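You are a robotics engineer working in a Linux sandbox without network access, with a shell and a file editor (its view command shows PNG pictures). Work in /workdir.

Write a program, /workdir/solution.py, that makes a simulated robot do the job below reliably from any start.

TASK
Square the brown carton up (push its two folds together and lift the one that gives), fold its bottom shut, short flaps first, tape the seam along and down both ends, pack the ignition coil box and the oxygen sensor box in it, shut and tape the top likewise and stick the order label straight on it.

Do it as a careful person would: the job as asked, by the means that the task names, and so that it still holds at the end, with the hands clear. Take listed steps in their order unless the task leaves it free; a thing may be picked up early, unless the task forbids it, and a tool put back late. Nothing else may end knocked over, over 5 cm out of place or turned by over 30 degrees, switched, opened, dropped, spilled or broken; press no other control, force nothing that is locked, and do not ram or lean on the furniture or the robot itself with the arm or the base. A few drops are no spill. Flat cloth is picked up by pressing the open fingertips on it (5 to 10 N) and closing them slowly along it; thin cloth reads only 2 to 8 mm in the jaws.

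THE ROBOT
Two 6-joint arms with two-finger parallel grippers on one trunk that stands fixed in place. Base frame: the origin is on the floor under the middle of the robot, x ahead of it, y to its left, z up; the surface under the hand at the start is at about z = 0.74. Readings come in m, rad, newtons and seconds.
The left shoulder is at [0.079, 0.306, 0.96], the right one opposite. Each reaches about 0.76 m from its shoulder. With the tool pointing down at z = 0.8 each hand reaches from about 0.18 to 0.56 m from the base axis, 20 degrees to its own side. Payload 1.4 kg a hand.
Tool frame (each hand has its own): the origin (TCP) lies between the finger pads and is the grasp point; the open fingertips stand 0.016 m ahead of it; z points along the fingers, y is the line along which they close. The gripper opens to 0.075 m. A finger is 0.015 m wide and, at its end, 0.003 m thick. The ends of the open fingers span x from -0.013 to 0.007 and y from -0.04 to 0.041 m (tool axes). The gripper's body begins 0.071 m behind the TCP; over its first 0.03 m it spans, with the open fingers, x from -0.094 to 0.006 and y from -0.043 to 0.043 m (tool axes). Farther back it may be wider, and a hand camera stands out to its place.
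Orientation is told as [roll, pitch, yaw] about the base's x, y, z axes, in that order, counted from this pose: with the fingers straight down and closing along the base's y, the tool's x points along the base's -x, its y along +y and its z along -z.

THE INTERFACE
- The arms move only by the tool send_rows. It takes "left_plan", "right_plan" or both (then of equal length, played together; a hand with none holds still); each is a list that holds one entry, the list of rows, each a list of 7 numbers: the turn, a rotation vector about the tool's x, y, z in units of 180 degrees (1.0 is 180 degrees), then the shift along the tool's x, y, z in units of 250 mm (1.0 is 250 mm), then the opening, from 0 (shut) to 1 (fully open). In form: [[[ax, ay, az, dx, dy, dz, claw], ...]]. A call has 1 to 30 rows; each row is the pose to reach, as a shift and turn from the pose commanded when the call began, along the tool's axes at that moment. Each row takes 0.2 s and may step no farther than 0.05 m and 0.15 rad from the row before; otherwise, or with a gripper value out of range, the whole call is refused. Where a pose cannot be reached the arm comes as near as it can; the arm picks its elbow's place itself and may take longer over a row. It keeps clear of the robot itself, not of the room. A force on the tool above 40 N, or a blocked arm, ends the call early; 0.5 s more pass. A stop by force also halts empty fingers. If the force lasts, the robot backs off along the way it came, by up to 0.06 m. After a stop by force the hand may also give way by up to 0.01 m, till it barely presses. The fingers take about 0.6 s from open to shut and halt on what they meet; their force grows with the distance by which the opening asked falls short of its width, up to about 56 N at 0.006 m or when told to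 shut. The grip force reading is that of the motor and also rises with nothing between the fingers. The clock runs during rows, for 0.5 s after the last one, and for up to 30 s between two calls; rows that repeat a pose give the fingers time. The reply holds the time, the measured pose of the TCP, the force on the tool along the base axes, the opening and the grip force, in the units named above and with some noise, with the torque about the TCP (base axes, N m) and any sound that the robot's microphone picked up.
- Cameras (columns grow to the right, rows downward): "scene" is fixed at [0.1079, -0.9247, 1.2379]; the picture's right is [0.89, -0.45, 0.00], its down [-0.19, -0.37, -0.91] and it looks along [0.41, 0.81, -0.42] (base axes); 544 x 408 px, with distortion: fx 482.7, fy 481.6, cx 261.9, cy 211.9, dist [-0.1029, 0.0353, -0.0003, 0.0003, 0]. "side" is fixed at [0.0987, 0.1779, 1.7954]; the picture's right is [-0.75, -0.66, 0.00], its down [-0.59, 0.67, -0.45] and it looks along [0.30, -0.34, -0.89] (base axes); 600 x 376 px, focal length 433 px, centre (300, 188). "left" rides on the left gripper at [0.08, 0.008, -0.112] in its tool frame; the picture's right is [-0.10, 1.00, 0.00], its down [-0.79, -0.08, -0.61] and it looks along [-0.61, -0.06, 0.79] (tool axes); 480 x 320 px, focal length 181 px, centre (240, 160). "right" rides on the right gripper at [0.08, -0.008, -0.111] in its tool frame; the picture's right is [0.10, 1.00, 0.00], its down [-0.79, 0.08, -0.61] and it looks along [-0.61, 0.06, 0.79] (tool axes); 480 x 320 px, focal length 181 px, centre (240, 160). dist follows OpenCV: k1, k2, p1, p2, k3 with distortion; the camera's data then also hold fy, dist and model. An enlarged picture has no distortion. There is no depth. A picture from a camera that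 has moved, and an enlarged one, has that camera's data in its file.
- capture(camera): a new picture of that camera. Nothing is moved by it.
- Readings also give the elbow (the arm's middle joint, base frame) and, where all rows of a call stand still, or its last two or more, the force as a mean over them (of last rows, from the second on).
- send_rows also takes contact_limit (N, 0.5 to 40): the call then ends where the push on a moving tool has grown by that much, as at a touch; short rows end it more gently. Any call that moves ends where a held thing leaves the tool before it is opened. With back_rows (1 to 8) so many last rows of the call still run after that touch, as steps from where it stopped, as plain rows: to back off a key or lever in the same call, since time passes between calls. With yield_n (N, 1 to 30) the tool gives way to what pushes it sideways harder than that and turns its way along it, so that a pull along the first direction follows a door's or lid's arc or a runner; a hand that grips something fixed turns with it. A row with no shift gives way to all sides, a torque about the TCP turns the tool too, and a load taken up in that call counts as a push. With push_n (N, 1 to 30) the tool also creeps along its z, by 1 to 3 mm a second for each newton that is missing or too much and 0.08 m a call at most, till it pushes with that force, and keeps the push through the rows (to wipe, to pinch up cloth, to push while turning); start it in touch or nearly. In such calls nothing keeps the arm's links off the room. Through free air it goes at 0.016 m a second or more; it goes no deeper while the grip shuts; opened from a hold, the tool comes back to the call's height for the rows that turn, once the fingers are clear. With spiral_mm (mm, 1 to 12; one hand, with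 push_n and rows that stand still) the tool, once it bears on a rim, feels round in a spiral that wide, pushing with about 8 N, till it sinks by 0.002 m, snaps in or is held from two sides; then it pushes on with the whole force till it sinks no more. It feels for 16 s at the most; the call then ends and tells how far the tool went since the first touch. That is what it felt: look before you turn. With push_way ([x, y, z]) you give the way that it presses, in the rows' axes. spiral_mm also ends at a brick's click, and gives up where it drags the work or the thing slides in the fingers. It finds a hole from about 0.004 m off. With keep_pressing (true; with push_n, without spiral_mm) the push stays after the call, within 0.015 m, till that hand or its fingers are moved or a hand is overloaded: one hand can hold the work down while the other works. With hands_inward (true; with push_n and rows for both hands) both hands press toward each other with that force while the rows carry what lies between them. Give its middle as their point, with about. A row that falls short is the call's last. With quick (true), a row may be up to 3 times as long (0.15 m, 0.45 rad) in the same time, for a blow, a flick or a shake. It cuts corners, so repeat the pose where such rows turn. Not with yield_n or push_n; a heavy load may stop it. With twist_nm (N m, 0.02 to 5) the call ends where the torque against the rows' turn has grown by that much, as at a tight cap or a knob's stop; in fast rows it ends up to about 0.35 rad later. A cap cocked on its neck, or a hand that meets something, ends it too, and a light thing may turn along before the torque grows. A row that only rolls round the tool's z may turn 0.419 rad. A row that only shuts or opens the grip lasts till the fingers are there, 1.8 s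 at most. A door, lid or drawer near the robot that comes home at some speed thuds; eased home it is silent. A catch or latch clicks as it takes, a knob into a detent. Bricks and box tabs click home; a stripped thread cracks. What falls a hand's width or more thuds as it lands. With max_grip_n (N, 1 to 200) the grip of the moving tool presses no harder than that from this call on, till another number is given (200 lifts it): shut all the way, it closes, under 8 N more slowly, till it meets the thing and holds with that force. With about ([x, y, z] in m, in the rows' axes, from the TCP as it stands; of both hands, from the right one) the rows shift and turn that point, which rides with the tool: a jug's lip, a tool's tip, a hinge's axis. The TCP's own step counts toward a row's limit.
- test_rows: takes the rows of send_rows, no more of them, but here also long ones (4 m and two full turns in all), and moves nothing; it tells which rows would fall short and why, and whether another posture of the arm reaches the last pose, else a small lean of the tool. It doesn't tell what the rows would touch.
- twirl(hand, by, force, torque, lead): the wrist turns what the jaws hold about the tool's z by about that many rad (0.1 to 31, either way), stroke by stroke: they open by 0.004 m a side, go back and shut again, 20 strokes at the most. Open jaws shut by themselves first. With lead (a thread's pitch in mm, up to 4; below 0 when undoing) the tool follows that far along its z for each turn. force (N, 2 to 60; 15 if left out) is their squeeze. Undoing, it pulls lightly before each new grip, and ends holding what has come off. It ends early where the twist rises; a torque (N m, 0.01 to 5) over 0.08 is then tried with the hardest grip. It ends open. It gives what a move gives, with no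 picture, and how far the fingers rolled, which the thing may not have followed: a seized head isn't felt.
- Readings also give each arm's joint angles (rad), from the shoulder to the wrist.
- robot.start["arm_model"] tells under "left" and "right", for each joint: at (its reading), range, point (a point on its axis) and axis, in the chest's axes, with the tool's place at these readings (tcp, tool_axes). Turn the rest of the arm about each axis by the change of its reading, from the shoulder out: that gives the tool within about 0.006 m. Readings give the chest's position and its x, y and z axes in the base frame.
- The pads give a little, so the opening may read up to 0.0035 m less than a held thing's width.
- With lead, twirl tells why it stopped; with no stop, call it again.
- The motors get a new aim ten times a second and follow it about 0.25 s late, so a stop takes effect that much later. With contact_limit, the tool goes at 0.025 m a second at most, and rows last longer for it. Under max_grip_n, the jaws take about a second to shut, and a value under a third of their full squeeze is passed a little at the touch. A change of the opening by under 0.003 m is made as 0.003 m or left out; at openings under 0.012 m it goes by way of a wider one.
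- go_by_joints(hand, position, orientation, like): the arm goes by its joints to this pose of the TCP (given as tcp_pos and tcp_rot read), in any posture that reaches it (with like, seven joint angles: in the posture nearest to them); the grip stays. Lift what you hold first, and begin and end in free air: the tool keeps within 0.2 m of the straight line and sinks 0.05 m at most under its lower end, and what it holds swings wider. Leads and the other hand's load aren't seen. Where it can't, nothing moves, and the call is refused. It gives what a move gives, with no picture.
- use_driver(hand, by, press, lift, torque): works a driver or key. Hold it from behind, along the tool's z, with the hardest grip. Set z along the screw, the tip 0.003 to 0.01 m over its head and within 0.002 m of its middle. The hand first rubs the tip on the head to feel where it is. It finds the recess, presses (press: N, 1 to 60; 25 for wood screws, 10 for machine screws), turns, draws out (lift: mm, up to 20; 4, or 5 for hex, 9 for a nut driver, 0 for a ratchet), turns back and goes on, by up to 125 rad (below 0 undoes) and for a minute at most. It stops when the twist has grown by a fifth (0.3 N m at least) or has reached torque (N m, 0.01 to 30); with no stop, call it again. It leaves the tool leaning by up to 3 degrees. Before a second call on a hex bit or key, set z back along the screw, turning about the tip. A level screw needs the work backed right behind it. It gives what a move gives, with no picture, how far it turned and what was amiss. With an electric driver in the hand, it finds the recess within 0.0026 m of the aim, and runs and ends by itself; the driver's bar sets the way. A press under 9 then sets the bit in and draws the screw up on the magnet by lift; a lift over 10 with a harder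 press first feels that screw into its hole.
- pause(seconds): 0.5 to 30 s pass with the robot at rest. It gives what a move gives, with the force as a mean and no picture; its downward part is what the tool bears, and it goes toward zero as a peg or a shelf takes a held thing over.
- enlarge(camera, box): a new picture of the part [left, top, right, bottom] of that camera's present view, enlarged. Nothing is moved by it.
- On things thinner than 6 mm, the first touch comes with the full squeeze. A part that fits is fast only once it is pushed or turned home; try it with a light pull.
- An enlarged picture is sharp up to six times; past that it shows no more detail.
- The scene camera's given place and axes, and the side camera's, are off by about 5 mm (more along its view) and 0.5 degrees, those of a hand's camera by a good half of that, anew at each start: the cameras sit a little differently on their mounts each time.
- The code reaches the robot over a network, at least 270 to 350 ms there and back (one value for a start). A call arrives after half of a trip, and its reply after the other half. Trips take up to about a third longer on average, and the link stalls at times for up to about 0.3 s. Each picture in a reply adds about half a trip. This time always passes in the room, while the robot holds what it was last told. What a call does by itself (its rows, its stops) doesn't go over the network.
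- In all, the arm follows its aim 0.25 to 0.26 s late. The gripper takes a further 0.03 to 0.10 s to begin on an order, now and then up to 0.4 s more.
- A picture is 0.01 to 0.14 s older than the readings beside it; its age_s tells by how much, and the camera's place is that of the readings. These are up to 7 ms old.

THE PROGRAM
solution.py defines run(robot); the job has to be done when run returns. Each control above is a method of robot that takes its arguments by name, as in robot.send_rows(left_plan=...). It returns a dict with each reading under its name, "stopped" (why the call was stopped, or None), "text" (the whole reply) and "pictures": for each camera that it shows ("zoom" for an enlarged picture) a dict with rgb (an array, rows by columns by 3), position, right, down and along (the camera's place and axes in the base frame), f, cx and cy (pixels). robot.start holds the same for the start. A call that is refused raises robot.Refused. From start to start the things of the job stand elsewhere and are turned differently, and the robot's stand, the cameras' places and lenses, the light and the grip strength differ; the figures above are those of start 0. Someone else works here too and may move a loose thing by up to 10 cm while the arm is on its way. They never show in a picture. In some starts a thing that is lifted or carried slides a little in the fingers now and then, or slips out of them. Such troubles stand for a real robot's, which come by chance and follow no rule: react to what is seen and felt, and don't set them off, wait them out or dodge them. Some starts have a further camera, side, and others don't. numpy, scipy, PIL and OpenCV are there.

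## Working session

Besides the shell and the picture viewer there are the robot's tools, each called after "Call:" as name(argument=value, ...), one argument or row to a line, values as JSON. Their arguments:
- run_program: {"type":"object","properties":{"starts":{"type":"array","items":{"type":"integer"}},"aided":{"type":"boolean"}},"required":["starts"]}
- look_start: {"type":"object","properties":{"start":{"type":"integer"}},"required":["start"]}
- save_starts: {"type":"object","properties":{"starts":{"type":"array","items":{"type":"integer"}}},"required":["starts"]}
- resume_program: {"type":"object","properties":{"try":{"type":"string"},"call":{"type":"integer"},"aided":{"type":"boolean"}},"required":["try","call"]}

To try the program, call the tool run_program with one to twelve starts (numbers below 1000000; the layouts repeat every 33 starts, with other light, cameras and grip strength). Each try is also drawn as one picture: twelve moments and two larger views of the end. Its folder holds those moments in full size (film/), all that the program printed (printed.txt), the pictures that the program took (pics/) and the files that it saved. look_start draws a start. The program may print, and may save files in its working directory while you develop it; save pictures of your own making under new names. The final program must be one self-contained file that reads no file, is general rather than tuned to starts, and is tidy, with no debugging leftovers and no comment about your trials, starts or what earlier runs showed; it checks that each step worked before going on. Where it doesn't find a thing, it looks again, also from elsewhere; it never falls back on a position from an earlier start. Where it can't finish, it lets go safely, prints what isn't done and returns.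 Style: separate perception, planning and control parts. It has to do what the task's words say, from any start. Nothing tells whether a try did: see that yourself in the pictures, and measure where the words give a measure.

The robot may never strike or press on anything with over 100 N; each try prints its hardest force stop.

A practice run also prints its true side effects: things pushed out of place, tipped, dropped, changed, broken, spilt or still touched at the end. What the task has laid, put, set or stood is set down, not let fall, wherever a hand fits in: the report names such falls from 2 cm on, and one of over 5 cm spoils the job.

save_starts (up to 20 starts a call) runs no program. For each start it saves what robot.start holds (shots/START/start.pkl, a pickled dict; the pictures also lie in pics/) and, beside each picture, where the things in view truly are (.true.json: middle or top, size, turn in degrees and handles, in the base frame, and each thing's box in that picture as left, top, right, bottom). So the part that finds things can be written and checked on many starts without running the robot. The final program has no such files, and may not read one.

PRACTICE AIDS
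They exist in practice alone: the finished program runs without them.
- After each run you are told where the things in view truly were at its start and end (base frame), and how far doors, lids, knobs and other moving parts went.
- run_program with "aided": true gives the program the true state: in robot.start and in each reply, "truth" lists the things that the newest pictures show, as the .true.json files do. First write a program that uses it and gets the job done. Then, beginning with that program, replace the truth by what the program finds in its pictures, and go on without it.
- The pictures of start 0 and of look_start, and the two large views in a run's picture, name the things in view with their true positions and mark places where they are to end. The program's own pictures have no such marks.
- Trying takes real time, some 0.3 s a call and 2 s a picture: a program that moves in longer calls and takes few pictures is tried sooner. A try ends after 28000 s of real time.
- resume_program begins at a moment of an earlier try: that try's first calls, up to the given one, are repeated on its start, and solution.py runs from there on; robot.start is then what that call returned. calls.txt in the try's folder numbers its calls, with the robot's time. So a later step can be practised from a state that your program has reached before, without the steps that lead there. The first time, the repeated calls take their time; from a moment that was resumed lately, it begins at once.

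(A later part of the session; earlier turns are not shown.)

```bash
cd /workdir && sed -n 290,322p src/f_job.py; cat src/d_plan.py
```

```text
    def slide_carton(self):
        goal = self.flat_spot
        for _ in range(4):
            if near(self.carton.frame, goal, 0.02, 6):
                return
            own_side = np.clip(0.18 * self.carton.state[2], -0.09, 0.09)
            strokes = {hand: reachable(hand, (dragging(hand, self.carton.frame, goal, (x, y, 2 * BOARD))
                                              for x in (own_side * np.sign(y), 0, -0.09, 0.09)), 0.03)
                       for hand, y in zip(self.rig.hands, (0.135, -0.115))}
            for hand, stroke in strokes.items():
                self.travel(hand, stroke[0])
            self.rig.move(strokes, 0.01)
            self.carton.put(goal)
            self.see(self.carton, 0.015, 0.1)
        raise Setback('the carton does not follow the fingers')

    def square_up(self):
        left, right, carton = self.left, self.right, self.carton
        if carton.opening > 65:
            return
        angle, down = (2, 3) if carton.opening < 8 else (carton.opening, 0)
        if down:
            self.slide_carton()
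        stroke = Squaring(carton.frame)
        self.travel(left, eased(left, stroke.left(0, out=0.015, up=0.09)))
        self.travel(right, eased(right, stroke.right(angle, 0, 0, out=0.015, up=0.09)))
        self.confirm(carton, 0.006, 0.03)
        stroke = Squaring(carton.frame)
        self.rig.move({left: [stroke.left(0, out=0.015, up=0.012), stroke.left(0, out=0.015), stroke.left(2), stroke.left(7)],
                       right: [stroke.right(angle, 0, 0, out=0.015, up=0.012), stroke.right(angle, 0, -down / 2, out=0.015),
                               stroke.right(angle, 2, -down / 2), stroke.right(angle, 7, -down)]}, max_grip_n=15)
        stroke.feel(left, right, angle)
        self.rig.move({hand: [eased(hand, aim) for aim in aims] for hand, aims in zip(self.rig.hands, stroke.opening(angle))})


FINGER_BALLS = 14


def hand_balls(width):
    """Balls (x, y, z, radius) in the tool frame that cover the gripper and its camera."""
    finger = [(0.002, 0.001, 0.011, 0.006), (-0.006, 0.003, -0.004, 0.011), (-0.01, 0.007, -0.025, 0.016),
              (-0.03, 0.006, -0.025, 0.012), (-0.01, 0.012, -0.052, 0.02), (-0.048, 0.01, -0.048, 0.015),
              (-0.083, 0.01, -0.06, 0.015)]
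    balls = [(x, s * (y + width / 2), z, r) for x, y, z, r in finger for s in (1, -1)]
    balls += [(x, y, -0.076, 0.016) for x in (-0.008, -0.044, -0.08) for y in (-0.03, 0, 0.03)]
    balls += [(-0.044, 0, -0.11, 0.033), (-0.044, 0, -0.166, 0.04), (0.01, 0, -0.123, 0.012), (0.045, 0, -0.123, 0.012),
              (0.085, 0, -0.123, 0.024)]
    return np.array(balls)


def arm_balls(kin, Q, balls):
    """Centres (postures x balls x 3) and radii of the balls that cover an arm and what it carries."""
    (shoulder, elbow, wrist, centre), R, tcp = kin.chain(Q)
    across = np.cross(Z, (shoulder - kin.base) / kin.offset)
    motor = np.cross(across, (wrist - centre) / kin.link)
    links = [elbow + (wrist - elbow) * s for s in (0, 0.25, 0.5, 0.75, 1)] + [(shoulder + elbow) / 2, centre + motor * 0.035, centre + motor * 0.072]
    centres = np.concatenate([np.stack(links, 1), np.einsum('nij,mj->nmi', R, balls[:, :3]) + tcp[:, None]], 1)
    return centres, np.r_[0.055, 0.04, 0.04, 0.04, 0.045, 0.045, 0.035, 0.036, balls[:, 3]]


def clearance(kin, Q, balls, blocks, other=None, floor=TABLE):
    """For each posture, the least gap to the table, the trunk, the upper arm, the blocks and the other arm's balls."""
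    P, r = arm_balls(kin, np.atleast_2d(Q), balls)
    gaps = [P[..., 2] - floor] + [b.distance(P) for b in TRUNK + list(blocks)]
    for s in (0.25, 0.5, 0.75, 1):
        upper = P[:, :1] * (1 - s) + kin.base * s
        gaps.append(np.linalg.norm(P - upper, axis=2) - 0.045 + (np.arange(len(r)) < 6))
    if other is not None:
        gaps.append((cdist(P.reshape(-1, 3), other[0][0]) - other[1]).min(1).reshape(P.shape[:2]))
    return (np.min(gaps, 0) - r).min(1)


def arms_gap(*sweeps):
    """The least gap between two arms, each given as a hand and the aims that it passes."""
    (P, r), (Q, s) = (arm_balls(hand.kin, [hand.kin.ik(aim.T)[0] for aim in aims], hand.balls()) for hand, aims in sweeps)
    return min((cdist(p, q) - r[:, None] - s).min() for p in P for q in Q)


def route(kin, q0, q1, room, margin=0.035):
    """A short, smooth way between two postures that keeps the margin where it can; room(Q) gives the gaps."""
    s = (0.5 + 0.5 * np.sin(np.linspace(-1.2, 1.2, 31)) / math.sin(1.2))[:, None]
    line = q0 + (q1 - q0) * s
    ends = room(line[[0, -1]])
    want = np.minimum(margin, np.minimum(ends[0] + 0.15 * s, ends[1] + 0.15 * (1 - s)))[:, 0]
    if np.all(room(line) >= want - 0.003):
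        return line
    low, high = np.minimum(kin.range[:, 0] + 0.06, line.min(0)), np.maximum(kin.range[:, 1] - 0.06, line.max(0))
    low[2] = min(0.75, line[:, 2].min())
    bumps = np.sin(math.pi * s * (1, 2, 3)) / (1, 2, 3)
    rng, best = np.random.default_rng(0), np.zeros((3, 6))
    for spread in (0.4, 0.3, 0.2, 0.15, 0.1, 0.07, 0.05):
        bends = best + rng.normal(size=(70, 3, 6)) * spread * rng.uniform(0, 1.5, (70, 1, 1))
        bends[0] = best
        Q = np.clip(line + bumps @ bends, low, high)
        short = np.maximum(0, want - room(Q.reshape(-1, 6)).reshape(len(Q), -1))
        cost = np.linalg.norm(np.diff(Q, axis=1), axis=2).sum(1) + 20 * short.sum(1) + 150 * short.max(1)
        best, way = bends[cost.argmin()], Q[cost.argmin()]
    return way


def paced(kin, way):
    """Postures along a way, a row apart, that slow down at both ends."""
    poses = [kin.fk(q) for q in way]
    rows = np.cumsum([0] + [max(np.divide(gap(A, B), (0.042, 0.125))) + 1e-6 for A, B in zip(poses, poses[1:])])
    steps = np.r_[0.5, np.ones(math.ceil(rows[-1] - 1)), 0.5]
    return np.column_stack([np.interp(np.cumsum(steps) / steps.sum() * rows[-1], rows, c) for c in way.T])


TIP, OPEN, NONE = vec(0.002, 0, 0.016), 0.075, np.zeros(3)


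class Setback(Exception):
    """A step did not go as planned."""


class Aim:
    """A true pose of the tool, what it exerts there, its opening, and the share of its load that it bears."""

    def __init__(self, T, force=NONE, at=TIP, torque=NONE, width=None, bears=1.0):
        self.T, self.width, self.bears = T, width, bears
        self.wrench = np.r_[force, np.cross(T[:3, :3] @ at, force) + torque]

    def but(self, **changes):
        aim = Aim(self.T)
        vars(aim).update(vars(self), **changes)
        return aim

    def towards(self, goal, s):
        goal = goal.but(width=self.width) if goal.width is None else goal
        mixed = {name: getattr(self, name) * (1 - s) + getattr(goal, name) * s for name in ('wrench', 'width', 'bears')}
        return self.but(T=blend(self.T, goal.T, s), **mixed)


def touch(F, axes, point, force=NONE, at=TIP, torque=NONE, **more):
    """The aim that puts a point of the tool at a place; the axes, the place and the forces are in the frame F."""
    return Aim(F @ pose(axes, point - axes @ at), F[:3, :3] @ force, at, F[:3, :3] @ torque, **more)


def reachable(hand, strokes, want=0.06, blocks=None, touching=FINGER_BALLS):
    """The first of these strokes that the hand can make with room to spare, else the one that comes nearest.

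    With blocks given, all of the arm but the balls that may be touching has to stay clear of them.
    """
    tried = []
    for stroke in strokes:
        room = hand.margin(stroke) / want
        if blocks is not None and room > 0:
            gaps = clearance(hand.kin, [hand.kin.ik(aim.T)[0] for aim in stroke], hand_balls(0)[touching:], blocks)
            room = min(room, math.exp(gaps.min() / 0.015 - 1))
        tried.append((room, -len(tried), stroke))
        if room > 1:
            break
    return max(tried)[2]


def eased(hand, aim, at=TIP):
    """The aim, leaned away from the shoulder as far as is needed to reach it."""
    side, tried = np.cross(aim.T[:3, 3] - hand.kin.base, Z), []
    for angle in range(0, 60, 2):
        R = rot(side, rad(angle)) @ aim.T[:3, :3]
        leaned = aim.but(T=pose(R, apply(aim.T, at) - R @ at))
        tried.append((hand.posture(leaned)[2][:4].min(), -angle, leaned))
        if tried[-1][0] > 0.065:
            break
    return max(tried)[2]


def above(hand, T, height, **more):
    return eased(hand, Aim(shifted(T, Z * height), **more))


VIEWS = (((0.2, 0.22), (0.5, 0.1), (0.2, -0.42), (0.5, -0.42)), ((0.25, 0.05), (0.55, -0.1), (0.25, -0.5), (0.6, -0.3)),
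         ((0.38, 0.3), (0.6, 0.1), (0.3, -0.25), (0.55, -0.2)), ((0.3, 0.1), (0.45, 0.25), (0.36, -0.55), (0.55, -0.55)))


def viewpoint(hand, eye, target):
    """The aim with which the hand's camera looks at the target past the fingertips, from as near the eye as it can."""
    def view(place):
        axes = tool_axes(target - place, hand.kin.base - target - Z) @ rot(Y, rad(15))
        return [touch(np.eye(4), axes, place, at=vec(0.08, 0, -0.112), width=OPEN)]
    shifts = sorted(itertools.product((0, -0.04, 0.04, -0.08, 0.08), repeat=3), key=np.linalg.norm)
    return reachable(hand, (view(eye + shift) for shift in shifts), 0.1)[0]


def overlook(hand, thing):
    place = thing.frame[:3, 3]
    return viewpoint(hand, place + (hand.kin.base - place) * (0.4, 0.4, 0) + 0.42 * Z, place)


def lookouts(hand, target):
    """An aim from which the hand's camera sees the target, and the same swung ever farther to the hand's own side."""
    eye, way = (vec(0.3, 0.22, 1.16), Z) if hand.side == 'left' else (vec(0.25, -0.48, 1.16), -Z)
    aim, shoulder = viewpoint(hand, eye, target), hand.kin.base
    return [aim.but(T=pose(R, shoulder - R @ shoulder) @ aim.T) for R in (rot(way, turn) for turn in np.arange(0, 1.1, 0.15))]


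def backed_off(T):
    return shifted(T, -0.045 * T[:3, 2])


def can_grasp(hand, T, blocks, room=0.006):
    q, margin = hand.kin.ik(T)
    standing = [block for block in blocks if block.T[2, 3] > TABLE + 0.01]
    return (margin > 0.05 and clearance(hand.kin, q, hand_balls(OPEN), standing, floor=TABLE + 0.006 - room)[0] > room
            and hand.margin([Aim(T, 3 * Z), Aim(shifted(T, 0.015 * Z), 3 * Z)]) > 0.03 and hand.margin([above(hand, backed_off(T), 0.04)]) > 0)


def lies_on_table(thing, T, edge):
    return apply(inv(edge) @ T, thing.parts[0].corners)[:, 0].min() > 0.025


def free_places(thing, places, blocks, edge):
    """Those of the places (x, y, yaw) where the thing lies well on the table, and is lowered clear of the blocks."""
    for place in places:
        T = flat_pose(*place)
        P = apply(T, [thing.balls[:, :3], thing.balls[:, :3] + 0.05 * Z])
        if lies_on_table(thing, T, edge) and all((block.distance(P) - thing.balls[:, 3]).min() > 0.02 for block in blocks):
            yield T


LEANS = -10, 10, -25, -40, -52


def grasps(thing, hands, T, blocks, room=0.006):
    """The hands and grasps that fit the thing where it lies at T."""
    for lean, hand, turned in itertools.product(LEANS, hands, (True, False)):
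        grasp = thing.grasp(thing.handle, lean, turned)
        if grasp is not None and can_grasp(hand, T @ grasp, blocks, room):
            yield hand, grasp


def plan_carry(thing, hands, places, blocks):
    """A hand, a grasp and one of the places, such that the hand can take the thing there; else None."""
    places = list(itertools.islice(places, 400))
    for hand, grasp in grasps(thing, hands, thing.frame, blocks):
        for place in places:
            if can_grasp(hand, place @ grasp, blocks, 0.015):
                return hand, grasp, place


def plan_slide(thing, hands, blocks, edge):
    """The least shift by which the thing slides past the blocks to where a hand can grasp it; else None."""
    def room(shift):
        P = np.add(apply(thing.frame, thing.balls[:, :3]), np.linspace(0, shift, 9)[:, None])
        return min((block.distance(P) - thing.balls[:, 3]).min() for block in blocks)
    shifts = sorted(grid(both(0.32), both(0.32), 0.02, 0).reshape(-1, 3), key=np.linalg.norm)[9:]
    for T in free_places(thing, thing.state[:3] + shifts, blocks, edge):
        shift = T[:3, 3] - thing.frame[:3, 3]
        if room(shift) >= min(0, room(NONE) - 0.002) and all(any(grasps(thing, hands, shifted(T, -d), blocks, 0.015)) for d in (0, shift / 4)):
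            return shift


def plan_drag(thing, hands, blocks, edge):
    """A hand, a grasp and a shift that draw the thing nearer by one end, or else away from the trunk; else None."""
    def drags():
        for lean, hand, end in itertools.product(LEANS, hands, thing.ends):
            shift = thing.frame[:3, 0] * math.copysign(0.07, end[0])
            if unit(hand.kin.base - apply(thing.frame, end)) @ shift > 0.035:
                yield hand, grasp_at(vec(end[0] * 0.85, *thing.handle[1:]), lean, end[0] < 0), shift
        for tilt, lean, hand, turned in itertools.product((-18, 18, -28, 28), LEANS[:2], hands, (True, False)):
            if thing.state[0] < 0.3:
                yield hand, nudged(grasp_at(thing.handle, lean, turned), np.r_[NONE, X * rad(tilt)]), X * 0.04
    for hand, grasp, shift in drags():
        if lies_on_table(thing, shifted(thing.frame, shift), edge) and all(can_grasp(hand, shifted(thing.frame @ grasp, d), blocks) for d in (0, shift)):
            return hand, grasp, shift
```

```bash
cd /workdir && cat src/d_strokes.py
```

```text
def tan(degrees):
    return math.tan(rad(degrees))


def dragging(hand, start, goal, spot, weight=0.0):
    """A fingertip presses on a spot of a thing and leads it from the start to the goal."""
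    def at(F, height, force=NONE):
        point = apply(F, spot) + Z * height
        out = unit((point - hand.kin.base) * (1, 1, 0))
        return eased(hand, touch(np.eye(4), tool_axes(out * 0.15 - Z, -out), point, force, width=0))
    press, pull = 7 + 0.4 * weight, 3 + 0.4 * weight
    frames = [blend(start, goal, s) for s in np.linspace(0, 1, 7)]
    ways = [unit(apply(B, spot) - apply(A, spot) + 0.002 * Z) * (1, 1, 0) for A, B in zip(frames, frames[1:])]
    return ([at(start, 0.04), at(start, 0.004), at(start, 0, -press * Z)]
            + [at(F, 0, pull * way - press * Z) for F, way in zip(frames[1:], ways)] + [at(goal, 0), at(goal, 0.05)])


def hooking(hand, thing, end, camera):
    """The shut fingers go behind one end of the thing and draw it toward the shoulder."""
    far, axes = -np.sign(apply(inv(thing.frame), hand.kin.base)[1]), tool_axes(-Z, X * camera)
    return [eased(hand, touch(thing.frame, axes, end + (0, far * (thing.width / 2 + y), z), at=NONE, width=0), NONE)
            for y, z in ((0.012, 0.09), (0.012, 0.03), (0.012, 0), (-0.06, 0), (-0.045, 0.07))]


class Squaring:
    """The left fingertip stops the left fold, while the right fold is pushed against it and lifted in the right jaws' notch."""
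    END, LEFT_TIP, RIGHT_TIP = (LENGTH + WIDTH) / 2, TIP - 0.003 * Y, TIP + 0.007 * Y

    def __init__(self, frame):
        self.left_frame = self.right_frame = frame

    @staticmethod
    def axes(lean, forward):
        return rot(Y, -rad(forward)) @ rot(X, rad(lean)) @ DOWN

    def left(self, push, lean=30, out=0.0, up=0.0):
        return touch(self.left_frame, self.axes(-lean, 5), vec(0, self.END + out, 0.003 + up),
                     vec(0, -push, 0 if up else -5), self.LEFT_TIP, width=0)

    def right(self, angle, push, lift, lean=45, out=0.0, up=0.0):
        turn = rot(X, -rad(angle))
        return touch(self.right_frame, self.axes(lean, 3 + angle / 10), vec(0, WIDTH - self.END, 0.004 + up) - turn @ Y * (WIDTH + out),
                     turn @ (0, push, lift), self.RIGHT_TIP, width=0.008)

    def feel(self, left, right, angle):
        """Takes the places of the folds from fingertips that touch them and the table."""
        self.left_frame = shifted(self.left_frame, left.point(self.LEFT_TIP) - apply(self.left(0).T, self.LEFT_TIP))
        self.right_frame = shifted(self.right_frame, right.point(self.RIGHT_TIP) - apply(self.right(angle, 0, 0).T, self.RIGHT_TIP))

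    def opening(self, angle):
        start = [row for row in ((2, 22, -2), (8, 22, 0.8), (14, 16, 1), (22, 11, 1.2), (33, 9, 1.4), (45, 8, 1.6)) if row[0] >= angle]
        arc = [row for row in ((60, 4, 7, 45), (75, 2.5, 8, 45), (90, 1, 10, 45), (103, 0.5, 12, 40)) if row[0] >= angle]
        return ([self.left(push * math.cos(rad(a)), 30 - a / 6) for a, push, _ in start] + [self.left(push, 24) for _, push, _, _ in arc],
                [self.right(*row) for row in start] + [self.right(a, push, 1.7, lean) for a, _, push, lean in arc])

    def overbending(self):
        """Past square, so that the tube springs back to square."""
        return ([self.right(*row) for row in ((115, 11, 1.8, 33), (127, 8, 2, 26), (140, 4.5, 2, 20), (152, 2, 2, 15))]
                + [self.right(a, 0, 0, 15, out) for a, out in ((135, 0.005), (120, 0.01), (105, 0.02), (95, 0.04))])


def sliding(hand, start, goal):
    """A fingertip at the foot of a side wall; the right one is the higher, so that the tube stays open."""
    left, lean, height = (1, 32, 0.007) if hand.side == 'left' else (-1, 48, 0.018)

    def at(F, out=0.0, up=0.0, push=0.0):
        return eased(hand, touch(F, Squaring.axes(-left * lean, 5), vec(-0.01, WIDTH / 2 + left * (0.111 + out), height + up), -Y * left * push, width=0))
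    return [at(start, 0.03, 0.12), at(start, 0.015), at(start), at(start, push=4), at(goal, push=4), at(goal), at(goal, 0.012), at(goal, 0.03, 0.17)]


def by_upper_flap(F, crease, pitch, back=0.05, **more):
    """The jaws hold the flap that points at the robot, with its crease at that place of the frame F."""
    return touch(F, tool_axes(rot(Y, rad(pitch)) @ X, -Y), vec(*crease), at=Z * back, **more)


def onto_upper_flap(F, crease):
    return ([by_upper_flap(F, crease + (-0.02, 0, 0.09), 45, 0.09, width=OPEN)]
            + [by_upper_flap(F, crease + (x, 0, z), 25) for x, z in ((-0.055, 0.012), (-0.045, -0.013), (0, -0.018))]
            + [by_upper_flap(F, crease, 15, width=0.019)])


def vaulting(start, crease, end, length):
    """The tube is lifted till it hangs by its flap, and tipped onto its other end."""
    rise = math.hypot(WIDTH, length) + 0.02 - crease[2]
    lift = [by_upper_flap(start, crease + (x, y, rise * share), pitch)
            for x, y, share, pitch in ((0, 0.008, 0.38, 38), (0.01, 0.016, 0.77, 60), (0.02, 0.016, 1, 78))]
    return lift + [by_upper_flap(end, rot(Y, -rad(tilt)) @ (WIDTH, y, length) + (-WIDTH / 2, 0, up), 78)
                   for tilt, y, up in ((18, 0, 0.025), (16, 0.003, 0), (8, 0.008, 0), (0, 0.012, 0))]


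def ramping(hand, crease, depth, swivel):
    """The slanted back of the shut fingers folds a short flap in, and their tip bends it on into the tube."""
    def at(point, lean, force=NONE, up_finger=0.0):
        contact = vec(-0.003 - up_finger, 0, 0.016 - up_finger)
        axes = tool_axes(-Z - X * tan(lean), rot(Z, rad(swivel)) @ -X)
        return eased(hand, touch(crease, axes, vec(*point), vec(*force), contact, width=0), contact)
    folding = [at((0.003, 0, height), 30, up_finger=0.014) for height in (0.125, 0.087)]
    folding += [at(rot(Y, rad(a)) @ (-0.002, 0, FLAP), lean, (down * tan(45 - lean), 0, -down), 0.014)
                for a, lean, down in ((0, 30, 7), (20, 30, 8), (40, 30, 8), (55, 33, 7), (70, 36, 6), (85, 38, 6))]
    folding += [at((x, 0, z), lean, (-out, 0, -down)) for x, z, lean, down, out in
                ((0.057, 0.002, 20, 6, 0), (0.057, 0, 0, 6, 0), (0.054, -0.015, 0, 5, 0), (0.052, -depth, 0, 4, 1))]
    return folding + [at((0.054, 0, -0.02), 0, -2 * Z), at((0.057, 0, 0), 0), at((0.057, 0, 0.035), 0), at((0.057, 0, 0.1), 15)]


def by_flap_end(crease, angle, pitch, torque=0.0, out=0.0, **more):
    """The jaws hold a long flap from its left end, so lightly set in that they miss the flap opposite."""
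    up, end = rot(Y, rad(angle)) @ Z, Y * np.sign(crease[:3, 1] @ (-0.5, 1, 0))
    point, force = up * 0.068 + end * (LENGTH / 2 - 0.029 + 0.0004 * pitch + out), -Z * (torque / 0.15 + 1.5 * bool(torque))
    return touch(crease, tool_axes(-end - up * tan(pitch), -up), point - up * tan(pitch) * 0.02, force,
                 torque=Y * torque + np.cross(end * 0.05 - point, force), **more)


def onto_flap(crease, angle, pitch):
    return [by_flap_end(crease, angle, pitch, out=0.065, width=OPEN if angle < 25 else 0.03), by_flap_end(crease, angle, pitch)]


def rolling_over(crease, angle, pitch):
    """A long flap is rolled nearly flat, and back to where it will rest."""
    rolls = ((15, 0.2), (32, 0.4), (45, 0.5), (60, 0.55), (70, 0.55), (77, 0.55), (45, 0))
    return [*onto_flap(crease, angle, pitch), *[by_flap_end(crease, max(a, angle), pitch, torque) for a, torque in rolls],
            by_flap_end(crease, 45, pitch, out=0.055)]


def leading(crease, angle, pitch, shift):
    return [*onto_flap(crease, angle, pitch), *[by_flap_end(blend(crease, shift @ crease, s), angle, pitch) for s in (1 / 3, 2 / 3, 1)],
            by_flap_end(shifted(shift @ crease, 0.004 * Z), angle, pitch, out=0.055)]


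def bridging(top, height, press=0.0):
    """One fingertip on each short flap."""
    return touch(top, tool_axes(X * tan(28) - Z, -X), vec(0.015, 0, height), -Z * press, width=OPEN)


def straddling(top, height, press=0.0, width=OPEN, across=0.0, along=0.06):
    """One fingertip on each long flap."""
    return touch(top, tool_axes(-Z - Y * tan(33), Y), vec(across, along, height), -Z * press, width=width)


def steadying(top, height, press=0.0, push=0.0):
    """The shut fingers hold the carton down beside the gun's track."""
    return touch(top, tool_axes((-tan(38), -tan(40), -1), Y), vec(0.056, 0, height), vec(0, push, -press), width=0)


def shutting(top, ajar):
    rows = ((0.045, 0), (0.038, 3, 0.065), (0.03, 7, 0.05), (0.022, 11, 0.04), (0.012, 15, 0.033)) if ajar else ((0.02, 0, 0.03), (0.002, 2, 0.03))
    return [straddling(top, *row) for row in ((0.06, 0), *rows, (0.004, 19, 0.03))]


def stepping_aside(top):
    return [straddling(top, 0.008, 0, 0.03), straddling(top, 0.04, 0, 0.03), straddling(top, 0.04, 0, 0, 0.09, 0.04),
            steadying(top, 0.03), steadying(top, 0.002, 3), steadying(top, 0.002, 18)]


class Taping:
    """The gun's roller runs up one end wall, along the seam and down the other; it passes the corners in the air."""
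    END, TOP, DEPTH, GIVE = 0.1215, 0.014, -0.048, 0.0004

    def __init__(self, top, grasp):
        self.top, self.grasp, self.roller = top, grasp, apply(inv(grasp), Gun.ROLLER)

    def at(self, along, height, lean, push=0.0, press=0.0):
        axes = rot(X, -rad(lean)) @ tool_axes(-X, -Z) @ self.grasp[:3, :3]
        return touch(self.top, axes, vec(0, along + self.GIVE * push, height), vec(0, push, -press), self.roller)

    def miss(self, hand):
        """How far the roller lies from its aim, in the carton's axes."""
        return (hand.point(self.roller) - apply(hand.aim.T, self.roller)) @ self.top[:3, :3]

    def feel(self, hand, axis):
        """Takes the place of a face from the roller that presses on it."""
        if abs(self.miss(hand) @ axis) > 0.018:
            raise Setback('the roller has not met the carton')
        self.top = self.top @ pose(np.eye(3), self.miss(hand) * axis)

    def onto_first_end(self):
        return [self.at(-0.16, -0.02, -3), self.at(-0.14, self.DEPTH, -3), self.at(-self.END, self.DEPTH, -3), self.at(-self.END, self.DEPTH, -3, 6)]

    def onto_top(self):
        return [self.at(-self.END, self.DEPTH, -3, 6), self.at(-self.END, -0.012, -3, 6), self.at(-0.126, -0.012, -3), self.at(-0.14, 0, -2),
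                self.at(-0.135, 0.03, 0), self.at(-0.097, 0.032, 3), self.at(-0.097, self.TOP, 3), self.at(-0.097, self.TOP, 3, 0, 7)]

    def to_middle(self):
        return [self.at(-0.097, self.TOP, 3, 0.5, 7), self.at(-0.01, self.TOP, 5, 0.5, 7)]

    def to_corner(self):
        return [self.at(0.045, self.TOP, 25, 1, 7), self.at(0.086, self.TOP, 45, 1.2, 6.5)]

    def round_corner(self):
        return [self.at(0.099, self.TOP, 48, 1.2, 6), self.at(0.106, 0.024, 50), self.at(0.142, 0.024, 54), self.at(0.142, -0.018, 56)]

    def onto_second_end(self):
        return [self.at(self.END, -0.018, 56), self.at(self.END, -0.018, 56, -6)]

    def cutting(self):
        return [self.at(self.END, -0.018, 56, -6)] + [self.at(self.END, self.DEPTH, lean, -6, 1) for lean in (56, 46, 38, 30)]

    def leaving(self):
        return [self.at(0.15, self.DEPTH, 35), self.at(0.15, 0.06, 30), self.at(0.05, 0.09, 15)]


def turning(hand, top, out=0.0, up=0.0, push=0.0):
    """A fingertip near a corner of the end wall on the hand's own side."""
    left, axes = (1, tool_axes(-Z - Y * 0.55, -X)) if hand.side == 'left' else (-1, tool_axes(-Z + Y * 0.1, Y))
    return eased(hand, touch(top, axes, vec(0.055 * left, (0.112 + out) * left, up - 0.02), -Y * push * left, width=0))


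def pinching(hand, F, x, z, out=0.0, push=0.0):
    """A fingertip that points at an end wall, as a pivot for the carton."""
    left, way = (1, (0.15, -0.8, -0.56)) if hand.side == 'left' else (-1, (0.3, 0.8, -0.52))
    return eased(hand, touch(F, tool_axes(way, -X), vec(x, (0.109 + out) * left, z), vec(0, -left, 0.06) * push, width=0))


def packing(hand, item, frame, first, camera):
    """The first item is set against the far wall, the second beside it; camera is the sign of the camera's end."""
    tilt, entry, across = (22, 0.014, 0.062 - item.width / 2) if first else (6, -0.008, item.width / 2 - 0.041)
    axes = rot(Y, -rad(tilt)) @ rot(Z, camera * math.pi / 2) @ grasp_at(NONE, Item.LEAN)[:3, :3]
    floor = 2 * BOARD + item.handle[2] * math.cos(rad(tilt)) + item.width / 2 * math.sin(rad(tilt))
    return [eased(hand, touch(frame, axes, vec(x, 0.015 * camera, floor + height), at=NONE), NONE)
            for x, height in ((entry, 0.2), (entry, 0.16), (entry, 0.12), (across, 0.06), (across, 0.002))]


def label_grasps():
    """The jaws, one above the other, at the near end of a label that lies along x."""
    for pitch, swivel, camera in itertools.product((5, 10, 15, 20, 25), (0, 15, -15, 30, -30, 45, -45, 60, -60), (1, -1)):
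        way = rot(Z, rad(swivel)) @ X
        yield touch(np.eye(4), tool_axes(way - Z * tan(pitch), np.cross(Z, way) * camera), -0.04 * X).T


def by_label_end(F, grasp, back, up, width=None):
    return Aim(F @ shifted(grasp, Z * up - unit(grasp[:3, 2] * (1, 1, 0)) * back), width=width)


def lifting_label(F, grasp):
    return [by_label_end(F, grasp, *row) for row in ((0.04, 0.05, 0.036), (0.025, 0.004), (0, 0), (0.005, 0.02), (0.01, 0.1), (0.01, 0.18))]


def laying_label(F, grasp):
    return [by_label_end(F, grasp, *row) for row in ((0, 0.14), (0, 0.07), (0, 0.02), (0, 0.024, 0.015), (0.03, 0.03), (0.06, 0.055))]


def dabbing(hand, F, along, height, press=0.0):
    """Two fingertips side by side on a label that lies along the x of F."""
    return eased(hand, touch(F, tool_axes(-Z - X * 0.1, -X), vec(along, 0, height), -Z * press, width=0.032))
```

```bash
cd /workdir && cat src/b_things.py
```

```text
TABLE = 0.74


def flat_pose(x, y, yaw, z=TABLE):
    return pose(rot(Z, yaw), (x, y, z))


def yaw_of(T):
    return math.atan2(T[1, 0], T[0, 0])


def grasp_at(point, lean, turned=False):
    """The tool's pose in a thing's frame: jaws across it, and fingers that lean toward the camera's side."""
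    return pose(rot(Z, math.pi * turned) @ rot(Y, -rad(lean)) @ tool_axes(-Z, X), point)


class Prism:
    """A convex part of one colour: an outline in x and y, between two heights."""

    def __init__(self, outline, low, high, colour):
        ring, n = np.array(outline, float), len(outline)
        self.colour = colour
        self.corners = np.vstack([np.c_[ring, np.full(n, z)] for z in (low, high)])
        side = np.roll(ring, -1, 0) - ring
        normals = np.c_[side[:, 1], -side[:, 0], np.zeros(n)] / np.linalg.norm(side, axis=1)[:, None]
        self.normals = np.vstack([normals, -Z, Z])
        self.offsets = np.r_[(normals[:, :2] * ring).sum(1), -low, high]
        self.edges = [e for i in range(n) for e in ((i, (i + 1) % n, i, n), (n + i, n + (i + 1) % n, i, n + 1), (i, n + i, (i - 1) % n, i))]

    def hit(self, origin, rays):
        """The distance at which each ray enters the part, and the normal there."""
        slope = rays @ self.normals.T
        with np.errstate(divide='ignore', invalid='ignore'):
            t = (self.offsets - self.normals @ origin) / slope
        near = np.where(slope < 0, t, -np.inf)
        enter, leave = near.max(1), np.where(slope >= 0, t, np.inf).min(1)
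        return np.where((enter < leave) & (enter > 0), enter, np.inf), self.normals[near.argmax(1)]


def slab(x, y, z, colour):
    return Prism([(x[0], y[0]), (x[1], y[0]), (x[1], y[1]), (x[0], y[1])], *z, colour)


def disc(centre, radius, z, colour):
    a = np.arange(20) * math.pi / 10
    return Prism(np.c_[np.cos(a), np.sin(a)] * radius * 1.008 + centre[:2], *z, colour)


def both(a):
    return -a, a


class Block:
    """A box that the arms have to keep clear of, and that hides what is behind it."""

    def __init__(self, T, low, high):
        low, high = vec(*low), vec(*high)
        self.T, self.half = pose(T[:3, :3], apply(T, (low + high) / 2)), (high - low) / 2

    def distance(self, P):
        d = np.abs((P - self.T[:3, 3]) @ self.T[:3, :3]) - self.half
        return np.linalg.norm(np.maximum(d, 0), axis=-1) + np.minimum(d.max(-1), 0)

    def depth(self, eye, rays):
        return slab(*map(both, self.half), 'grey').hit(apply(inv(self.T), eye), rays @ self.T[:3, :3])[0]


TRUNK = [Block(np.eye(4), (-0.3, -0.43, 0.79), (0.17, 0.43, 0.856)), Block(np.eye(4), (-0.09, -0.04, 0), (-0.01, 0.04, 1.6))]


class Thing:
    """Parts at a place on the table; the state begins with x, y and yaw."""
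    yaws, play, home = range(-75, 76, 15), (), None

    def __init__(self, name, parts, state=(0, 0, 0)):
        self.name, self.parts, self.state = name, parts, vec(*state)

    def poses(self, state):
        return [flat_pose(*state)] * len(self.parts)

    def spread(self, shift, turn):
        return [shift, shift, turn]

    def shapes(self):
        return [self.state]

    @property
    def frame(self):
        return flat_pose(*self.state[:3])

    def put(self, T):
        self.state = np.r_[T[:2, 3], yaw_of(T), self.state[3:]]

    def note_home(self):
        self.home = self.state if self.home is None else self.home

    def corners(self):
        return [apply(T, part.corners) for T, part in zip(self.poses(self.state), self.parts)]

    def patch(self):
        """The corners of what shows as one patch of the first part's colour."""
        return self.corners()[0]

    def agrees(self, found, sought):
        """Whether enough was found of each part's outline."""
        return found.sum() > 0.5 * sought.sum() + 3

    def grasp(self, point, lean, turned):
        return grasp_at(point, lean, turned)

    def part_blocks(self):
        return [Block(T, part.corners.min(0), part.corners.max(0)) for T, part in zip(self.poses(self.state), self.parts)]

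    def blocks(self):
        P = apply(inv(self.frame), np.vstack(self.corners()))
        return [Block(self.frame, P.min(0) * (1, 1, 0), P.max(0))]


class Item(Thing):
    LEAN = 10
    yaws = range(-90, 90, 15)

    def __init__(self, name, size, colour, weight):
        super().__init__(name, [slab(both(size[0] / 2), both(size[1] / 2), (0, size[2]), colour)])
        self.size, self.width, self.weight, self.squeeze = size, size[1], weight, 25
        self.middle, self.handle = vec(0, 0, size[2] / 2), vec(0, 0, size[2] - 0.009)
        self.ends = [vec(x, 0, size[2]) for x in both(size[0] / 2 - 0.008)]
        self.tops = [vec(x * size[0], 0, size[2]) for x in (0, -0.3, 0.3)]
        self.balls = np.array([(x, 0, size[2] / 2, 0.62 * size[1]) for x in np.linspace(*both(size[0] / 2 - 0.018), 5)])


class Gun(Thing):
    """The tape gun, with the nose along x; the state ends with its roll and pitch, which are 0 while it lies on its plate."""
    ROLL, ROLLER, HANDLE = vec(0.035, 0.0075, 0.029), vec(0.141, -0.051, 0.029), vec(-0.055, -0.0192, 0.029)
    BALLS = np.array([(*ROLL, 0.06), (0.1, -0.02, 0.029, 0.04), (0.138, -0.045, 0.029, 0.033)]
                     + [(x, -0.0192, 0.029, 0.023) for x in (-0.06, -0.1, -0.14)])
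    STANCES = FLAT, ON_TAIL, ON_NOSE, UPSIDE_DOWN = np.radians(((0, 0), (-90, -22), (-90, 48), (-180, -4)))
    yaws, weight, squeeze, middle = range(-180, 180, 15), 4.7, 200, vec(0.02, 0, 0.029)

    def __init__(self):
        core, roll = disc(self.ROLL, 0.038, (0.003, 0.055), 'red'), disc(self.ROLL, 0.055, (0.005, 0.053), 'brown')
        handle = slab((-0.156, -0.026), (-0.0297, -0.0087), (0.0125, 0.0455), 'red')
        plate = Prism([(-0.038, -0.033), (0.141, -0.052), (0.146, -0.046), (0.068, 0.024), (-0.038, 0.024)], 0, 0.002, 'grey')
        super().__init__('tape gun', [core, roll, handle, plate], [0] * 5)

    def rolled(self, stance):
        R = rot(Y, stance[1]) @ rot(X, stance[0])
        return pose(R, vec(*self.ROLL[:2], np.abs(R[1]) @ (0, 0.029, 0.055)) - R @ self.ROLL)

    def poses(self, state):
        return [flat_pose(*state[:3]) @ self.rolled(state[3:])] * len(self.parts)

    def put(self, T):
        """Moves the frame to T, where the gun settles in the nearest stance."""
        body = T @ self.rolled(self.state[3:])
        place = flat_pose(*(apply(body, self.ROLL) - rot(Z, yaw_of(body)) @ self.ROLL)[:2], yaw_of(body))
        self.state = np.r_[place[:2, 3], yaw_of(place), min(self.STANCES, key=lambda stance: gap(place @ self.rolled(stance), body)[1])]

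    def spread(self, shift, turn):
        return [shift, shift, turn, 0, turn * (self.quarter_turns == 1)]

    def shapes(self):
        return [self.state] if self.home is None else [np.r_[self.state[:3], stance] for stance in self.STANCES]

    def patch(self):
        return self.corners()[2 if self.quarter_turns else 0]

    def agrees(self, found, sought):
        return super().agrees(found, sought) and found[2] >= 0.35 * sought[2]

    def grasp(self, point, lean, turned):
        """None where a finger's back or the camera would meet the roll."""
        if (lean < 0 if turned else lean > -30):
            return nudged(grasp_at(point, lean, turned), np.r_[0, 0, 0, Y * self.state[4]])

    @property
    def width(self):
        return 0.034 if self.quarter_turns == 1 else 0.022

    @property
    def quarter_turns(self):
        """0 on its plate, 1 on the edge of its roll, 2 upside down."""
        return round(abs(self.state[3]) / (math.pi / 2))

    @property
    def handle(self):
        return apply(self.rolled(self.state[3:]), self.HANDLE - ((0, 0, 0), (0.016, 0, 0), (0.016, 0, 0.005))[self.quarter_turns])

    @property
    def ends(self):
        return [] if self.quarter_turns == 1 else [self.handle - 0.075 * X]

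    @property
    def tops(self):
        return [apply(self.rolled(self.state[3:]), self.ROLL) * (1, 1, 2) - 0.002 * Z]

    @property
    def balls(self):
        return moved_balls(self.rolled(self.state[3:]), self.BALLS)


class Feeder(Thing):
    """The label, whose near end juts out, and the feeder on which it lies."""
    HEIGHT, blocks = 0.075, Thing.part_blocks

    def __init__(self):
        super().__init__('order label', [label_part(self.HEIGHT), slab((-0.018, 0.092), both(0.06), (0, self.HEIGHT - 0.001), 'grey')])


def label_part(height):
    return slab(both(0.05), both(0.032), (height, height + 0.0004), 'white')


class Label(Thing):
    """The label on the carton; rise is the slope toward its near end while the jaws still hold that."""
    rise = 0

    def __init__(self):
        super().__init__('order label', [label_part(0)])

    def poses(self, state):
        return [flat_pose(*state, TABLE + HEIGHT + BOARD + 0.04 * self.rise) @ pose(rot(Y, self.rise), 0)]

    @property
    def frame(self):
        return flat_pose(*self.state, TABLE + HEIGHT + BOARD)


class Held(Thing):
    """A hand's load; the state is its shift and turn about the TCP."""
    SLIP = vec(0.002, 0, 0.002, 0, rad(4), 0)

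    def __init__(self, hand):
        super().__init__(hand.load.name, hand.load.parts, [0] * 6)
        self.hand, self.tool = hand, hand.pose
        slip = np.kron(np.eye(2), self.tool[:3, :3]) * self.SLIP
        self.slip = slip @ slip.T

    def poses(self, state):
        return [nudged(self.tool, state) @ inv(self.hand.grasp)] * len(self.parts)

    @property
    def seat(self):
        return inv(self.poses(self.state)[0]) @ self.hand.pose


class Leaflet(Thing):
    """A sheet that leans back from the middle of its lower edge."""
    LEAN = pose(rot(Y, rad(30)), 0)
    yaws = range(-30, 31, 10)

    def __init__(self):
        super().__init__('leaflet', [slab((0, 0.001), both(0.21), (0, 0.305), 'white')])

    def poses(self, state):
        return [flat_pose(*state) @ self.LEAN]

    def blocks(self):
        return [Block(self.frame @ self.LEAN, (0, -0.21, 0), (0.1, 0.21, 0.305))]


LENGTH, WIDTH, HEIGHT, FLAP, BOARD = 0.21, 0.15, 0.101, 0.075, 0.0035
FRONT, RIGHT, BACK, LEFT = range(4)


def panels(opening, first, second):
    """Poses of the four walls and of the flaps at both ends, about the middle of the tube, whose axis is z.

    The long walls run along y. In a wall's frame y points outward; in a flap's frame z runs from its crease.
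    """
    across = vec(math.sin(opening), -math.cos(opening), 0) * WIDTH / 2
    folds = [-across + Y * LENGTH / 2, -across - Y * LENGTH / 2, across - Y * LENGTH / 2, across + Y * LENGTH / 2]
    walls, flaps = [], [[], []]
    for i in range(4):
        along = unit(folds[i] - folds[(i + 1) % 4])
        out = np.cross(Z, along)
        walls.append(pose(np.column_stack([along, out, Z]), (folds[i] + folds[(i + 1) % 4]) / 2 + out * BOARD / 2))
        for end, sign, angles in ((0, 1, first), (1, -1, second)):
            c, s = math.cos(angles[i]), math.sin(angles[i])
            hinge = np.array([[sign, 0, 0], [0, c, -s], [0, sign * s, sign * c]])
            flaps[end].append(walls[i] @ pose(hinge, Z * sign * (HEIGHT / 2 - BOARD * (i % 2))))
    return walls + flaps[0] + flaps[1]


class Carton(Thing):
    """State: x, y, yaw, the tube's opening angle, and the angles of the front, right, back and left flap at work."""
    LYING, BOTTOM_UP, ON_SIDE, UPRIGHT = range(4)
    LOOSE = 0.2
    yaws = range(-75, 91, 15)

    def __init__(self):
        spans = [LENGTH / 2, WIDTH / 2] * 2
        walls = [slab(both(w), both(BOARD / 2), both(HEIGHT / 2 - BOARD * (i % 2)), 'brown') for i, w in enumerate(spans)]
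        flaps = [slab(both(w - 0.003), both(BOARD / 2), (0, FLAP), 'brown') for w in spans]
        super().__init__('carton', walls + flaps * 2, (0, 0, 0, rad(2), 0, 0, 0, 0))
        self.stance, self.former, self.taped = self.LYING, None, False

    def expect(self, stance, place):
        self.former = self.stance, self.taped, self.state
        self.put(place)
        self.stance, self.taped, self.state[4:] = stance, False, 0

    def body(self, state):
        """The frame of the tube; the flaps at work are at its +z end."""
        if self.stance in (self.LYING, self.ON_SIDE):
            middle = vec(0, -WIDTH / 2 * (math.cos(state[3]) - 1), BOARD + WIDTH / 2 * math.sin(state[3]))
            return flat_pose(*state[:3]) @ pose(np.column_stack([Z, Y, -X]), middle)
        return flat_pose(*state[:3], TABLE + HEIGHT / 2 + (FLAP if self.stance == self.BOTTOM_UP else BOARD / 2))

    def poses(self, state):
        body = self.body(state)
        return [body @ T for T in panels(state[3], state[4:], [math.pi / 2 * (self.stance >= self.ON_SIDE)] * 4)]

    def spread(self, shift, turn, opening=0.0, flaps=(0, 0, 0, 0)):
        return [shift, shift, turn, opening, *flaps]

    @property
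    def play(self):
        """How far the opening and the flaps may have changed unseen."""
        return 0.1, [self.LOOSE * (self.stance in (self.BOTTOM_UP, self.UPRIGHT) and not self.taped)] * 4

    def shapes(self):
        openings = [a for a in (2, 25, 45, 65, 85) if self.stance == self.LYING and abs(a - self.opening) > 8]
        return [self.state] + [np.r_[self.state[:3], rad(a), self.state[4:]] for a in openings]

    def patch(self):
        return np.vstack(self.corners())

    @property
    def opening(self):
        return math.degrees(self.state[3])

    @property
    def flaps(self):
        return np.degrees(self.state[4:])

    @property
    def top(self):
        return self.body(self.state) @ pose(np.eye(3), Z * HEIGHT / 2)

    def crease(self, side):
        """The frame at the middle of a flap's crease, with x pointing into the tube."""
        return self.poses(self.state)[side] @ pose(rot(Z, -math.pi / 2), Z * (HEIGHT / 2 - BOARD * (side % 2)))
```

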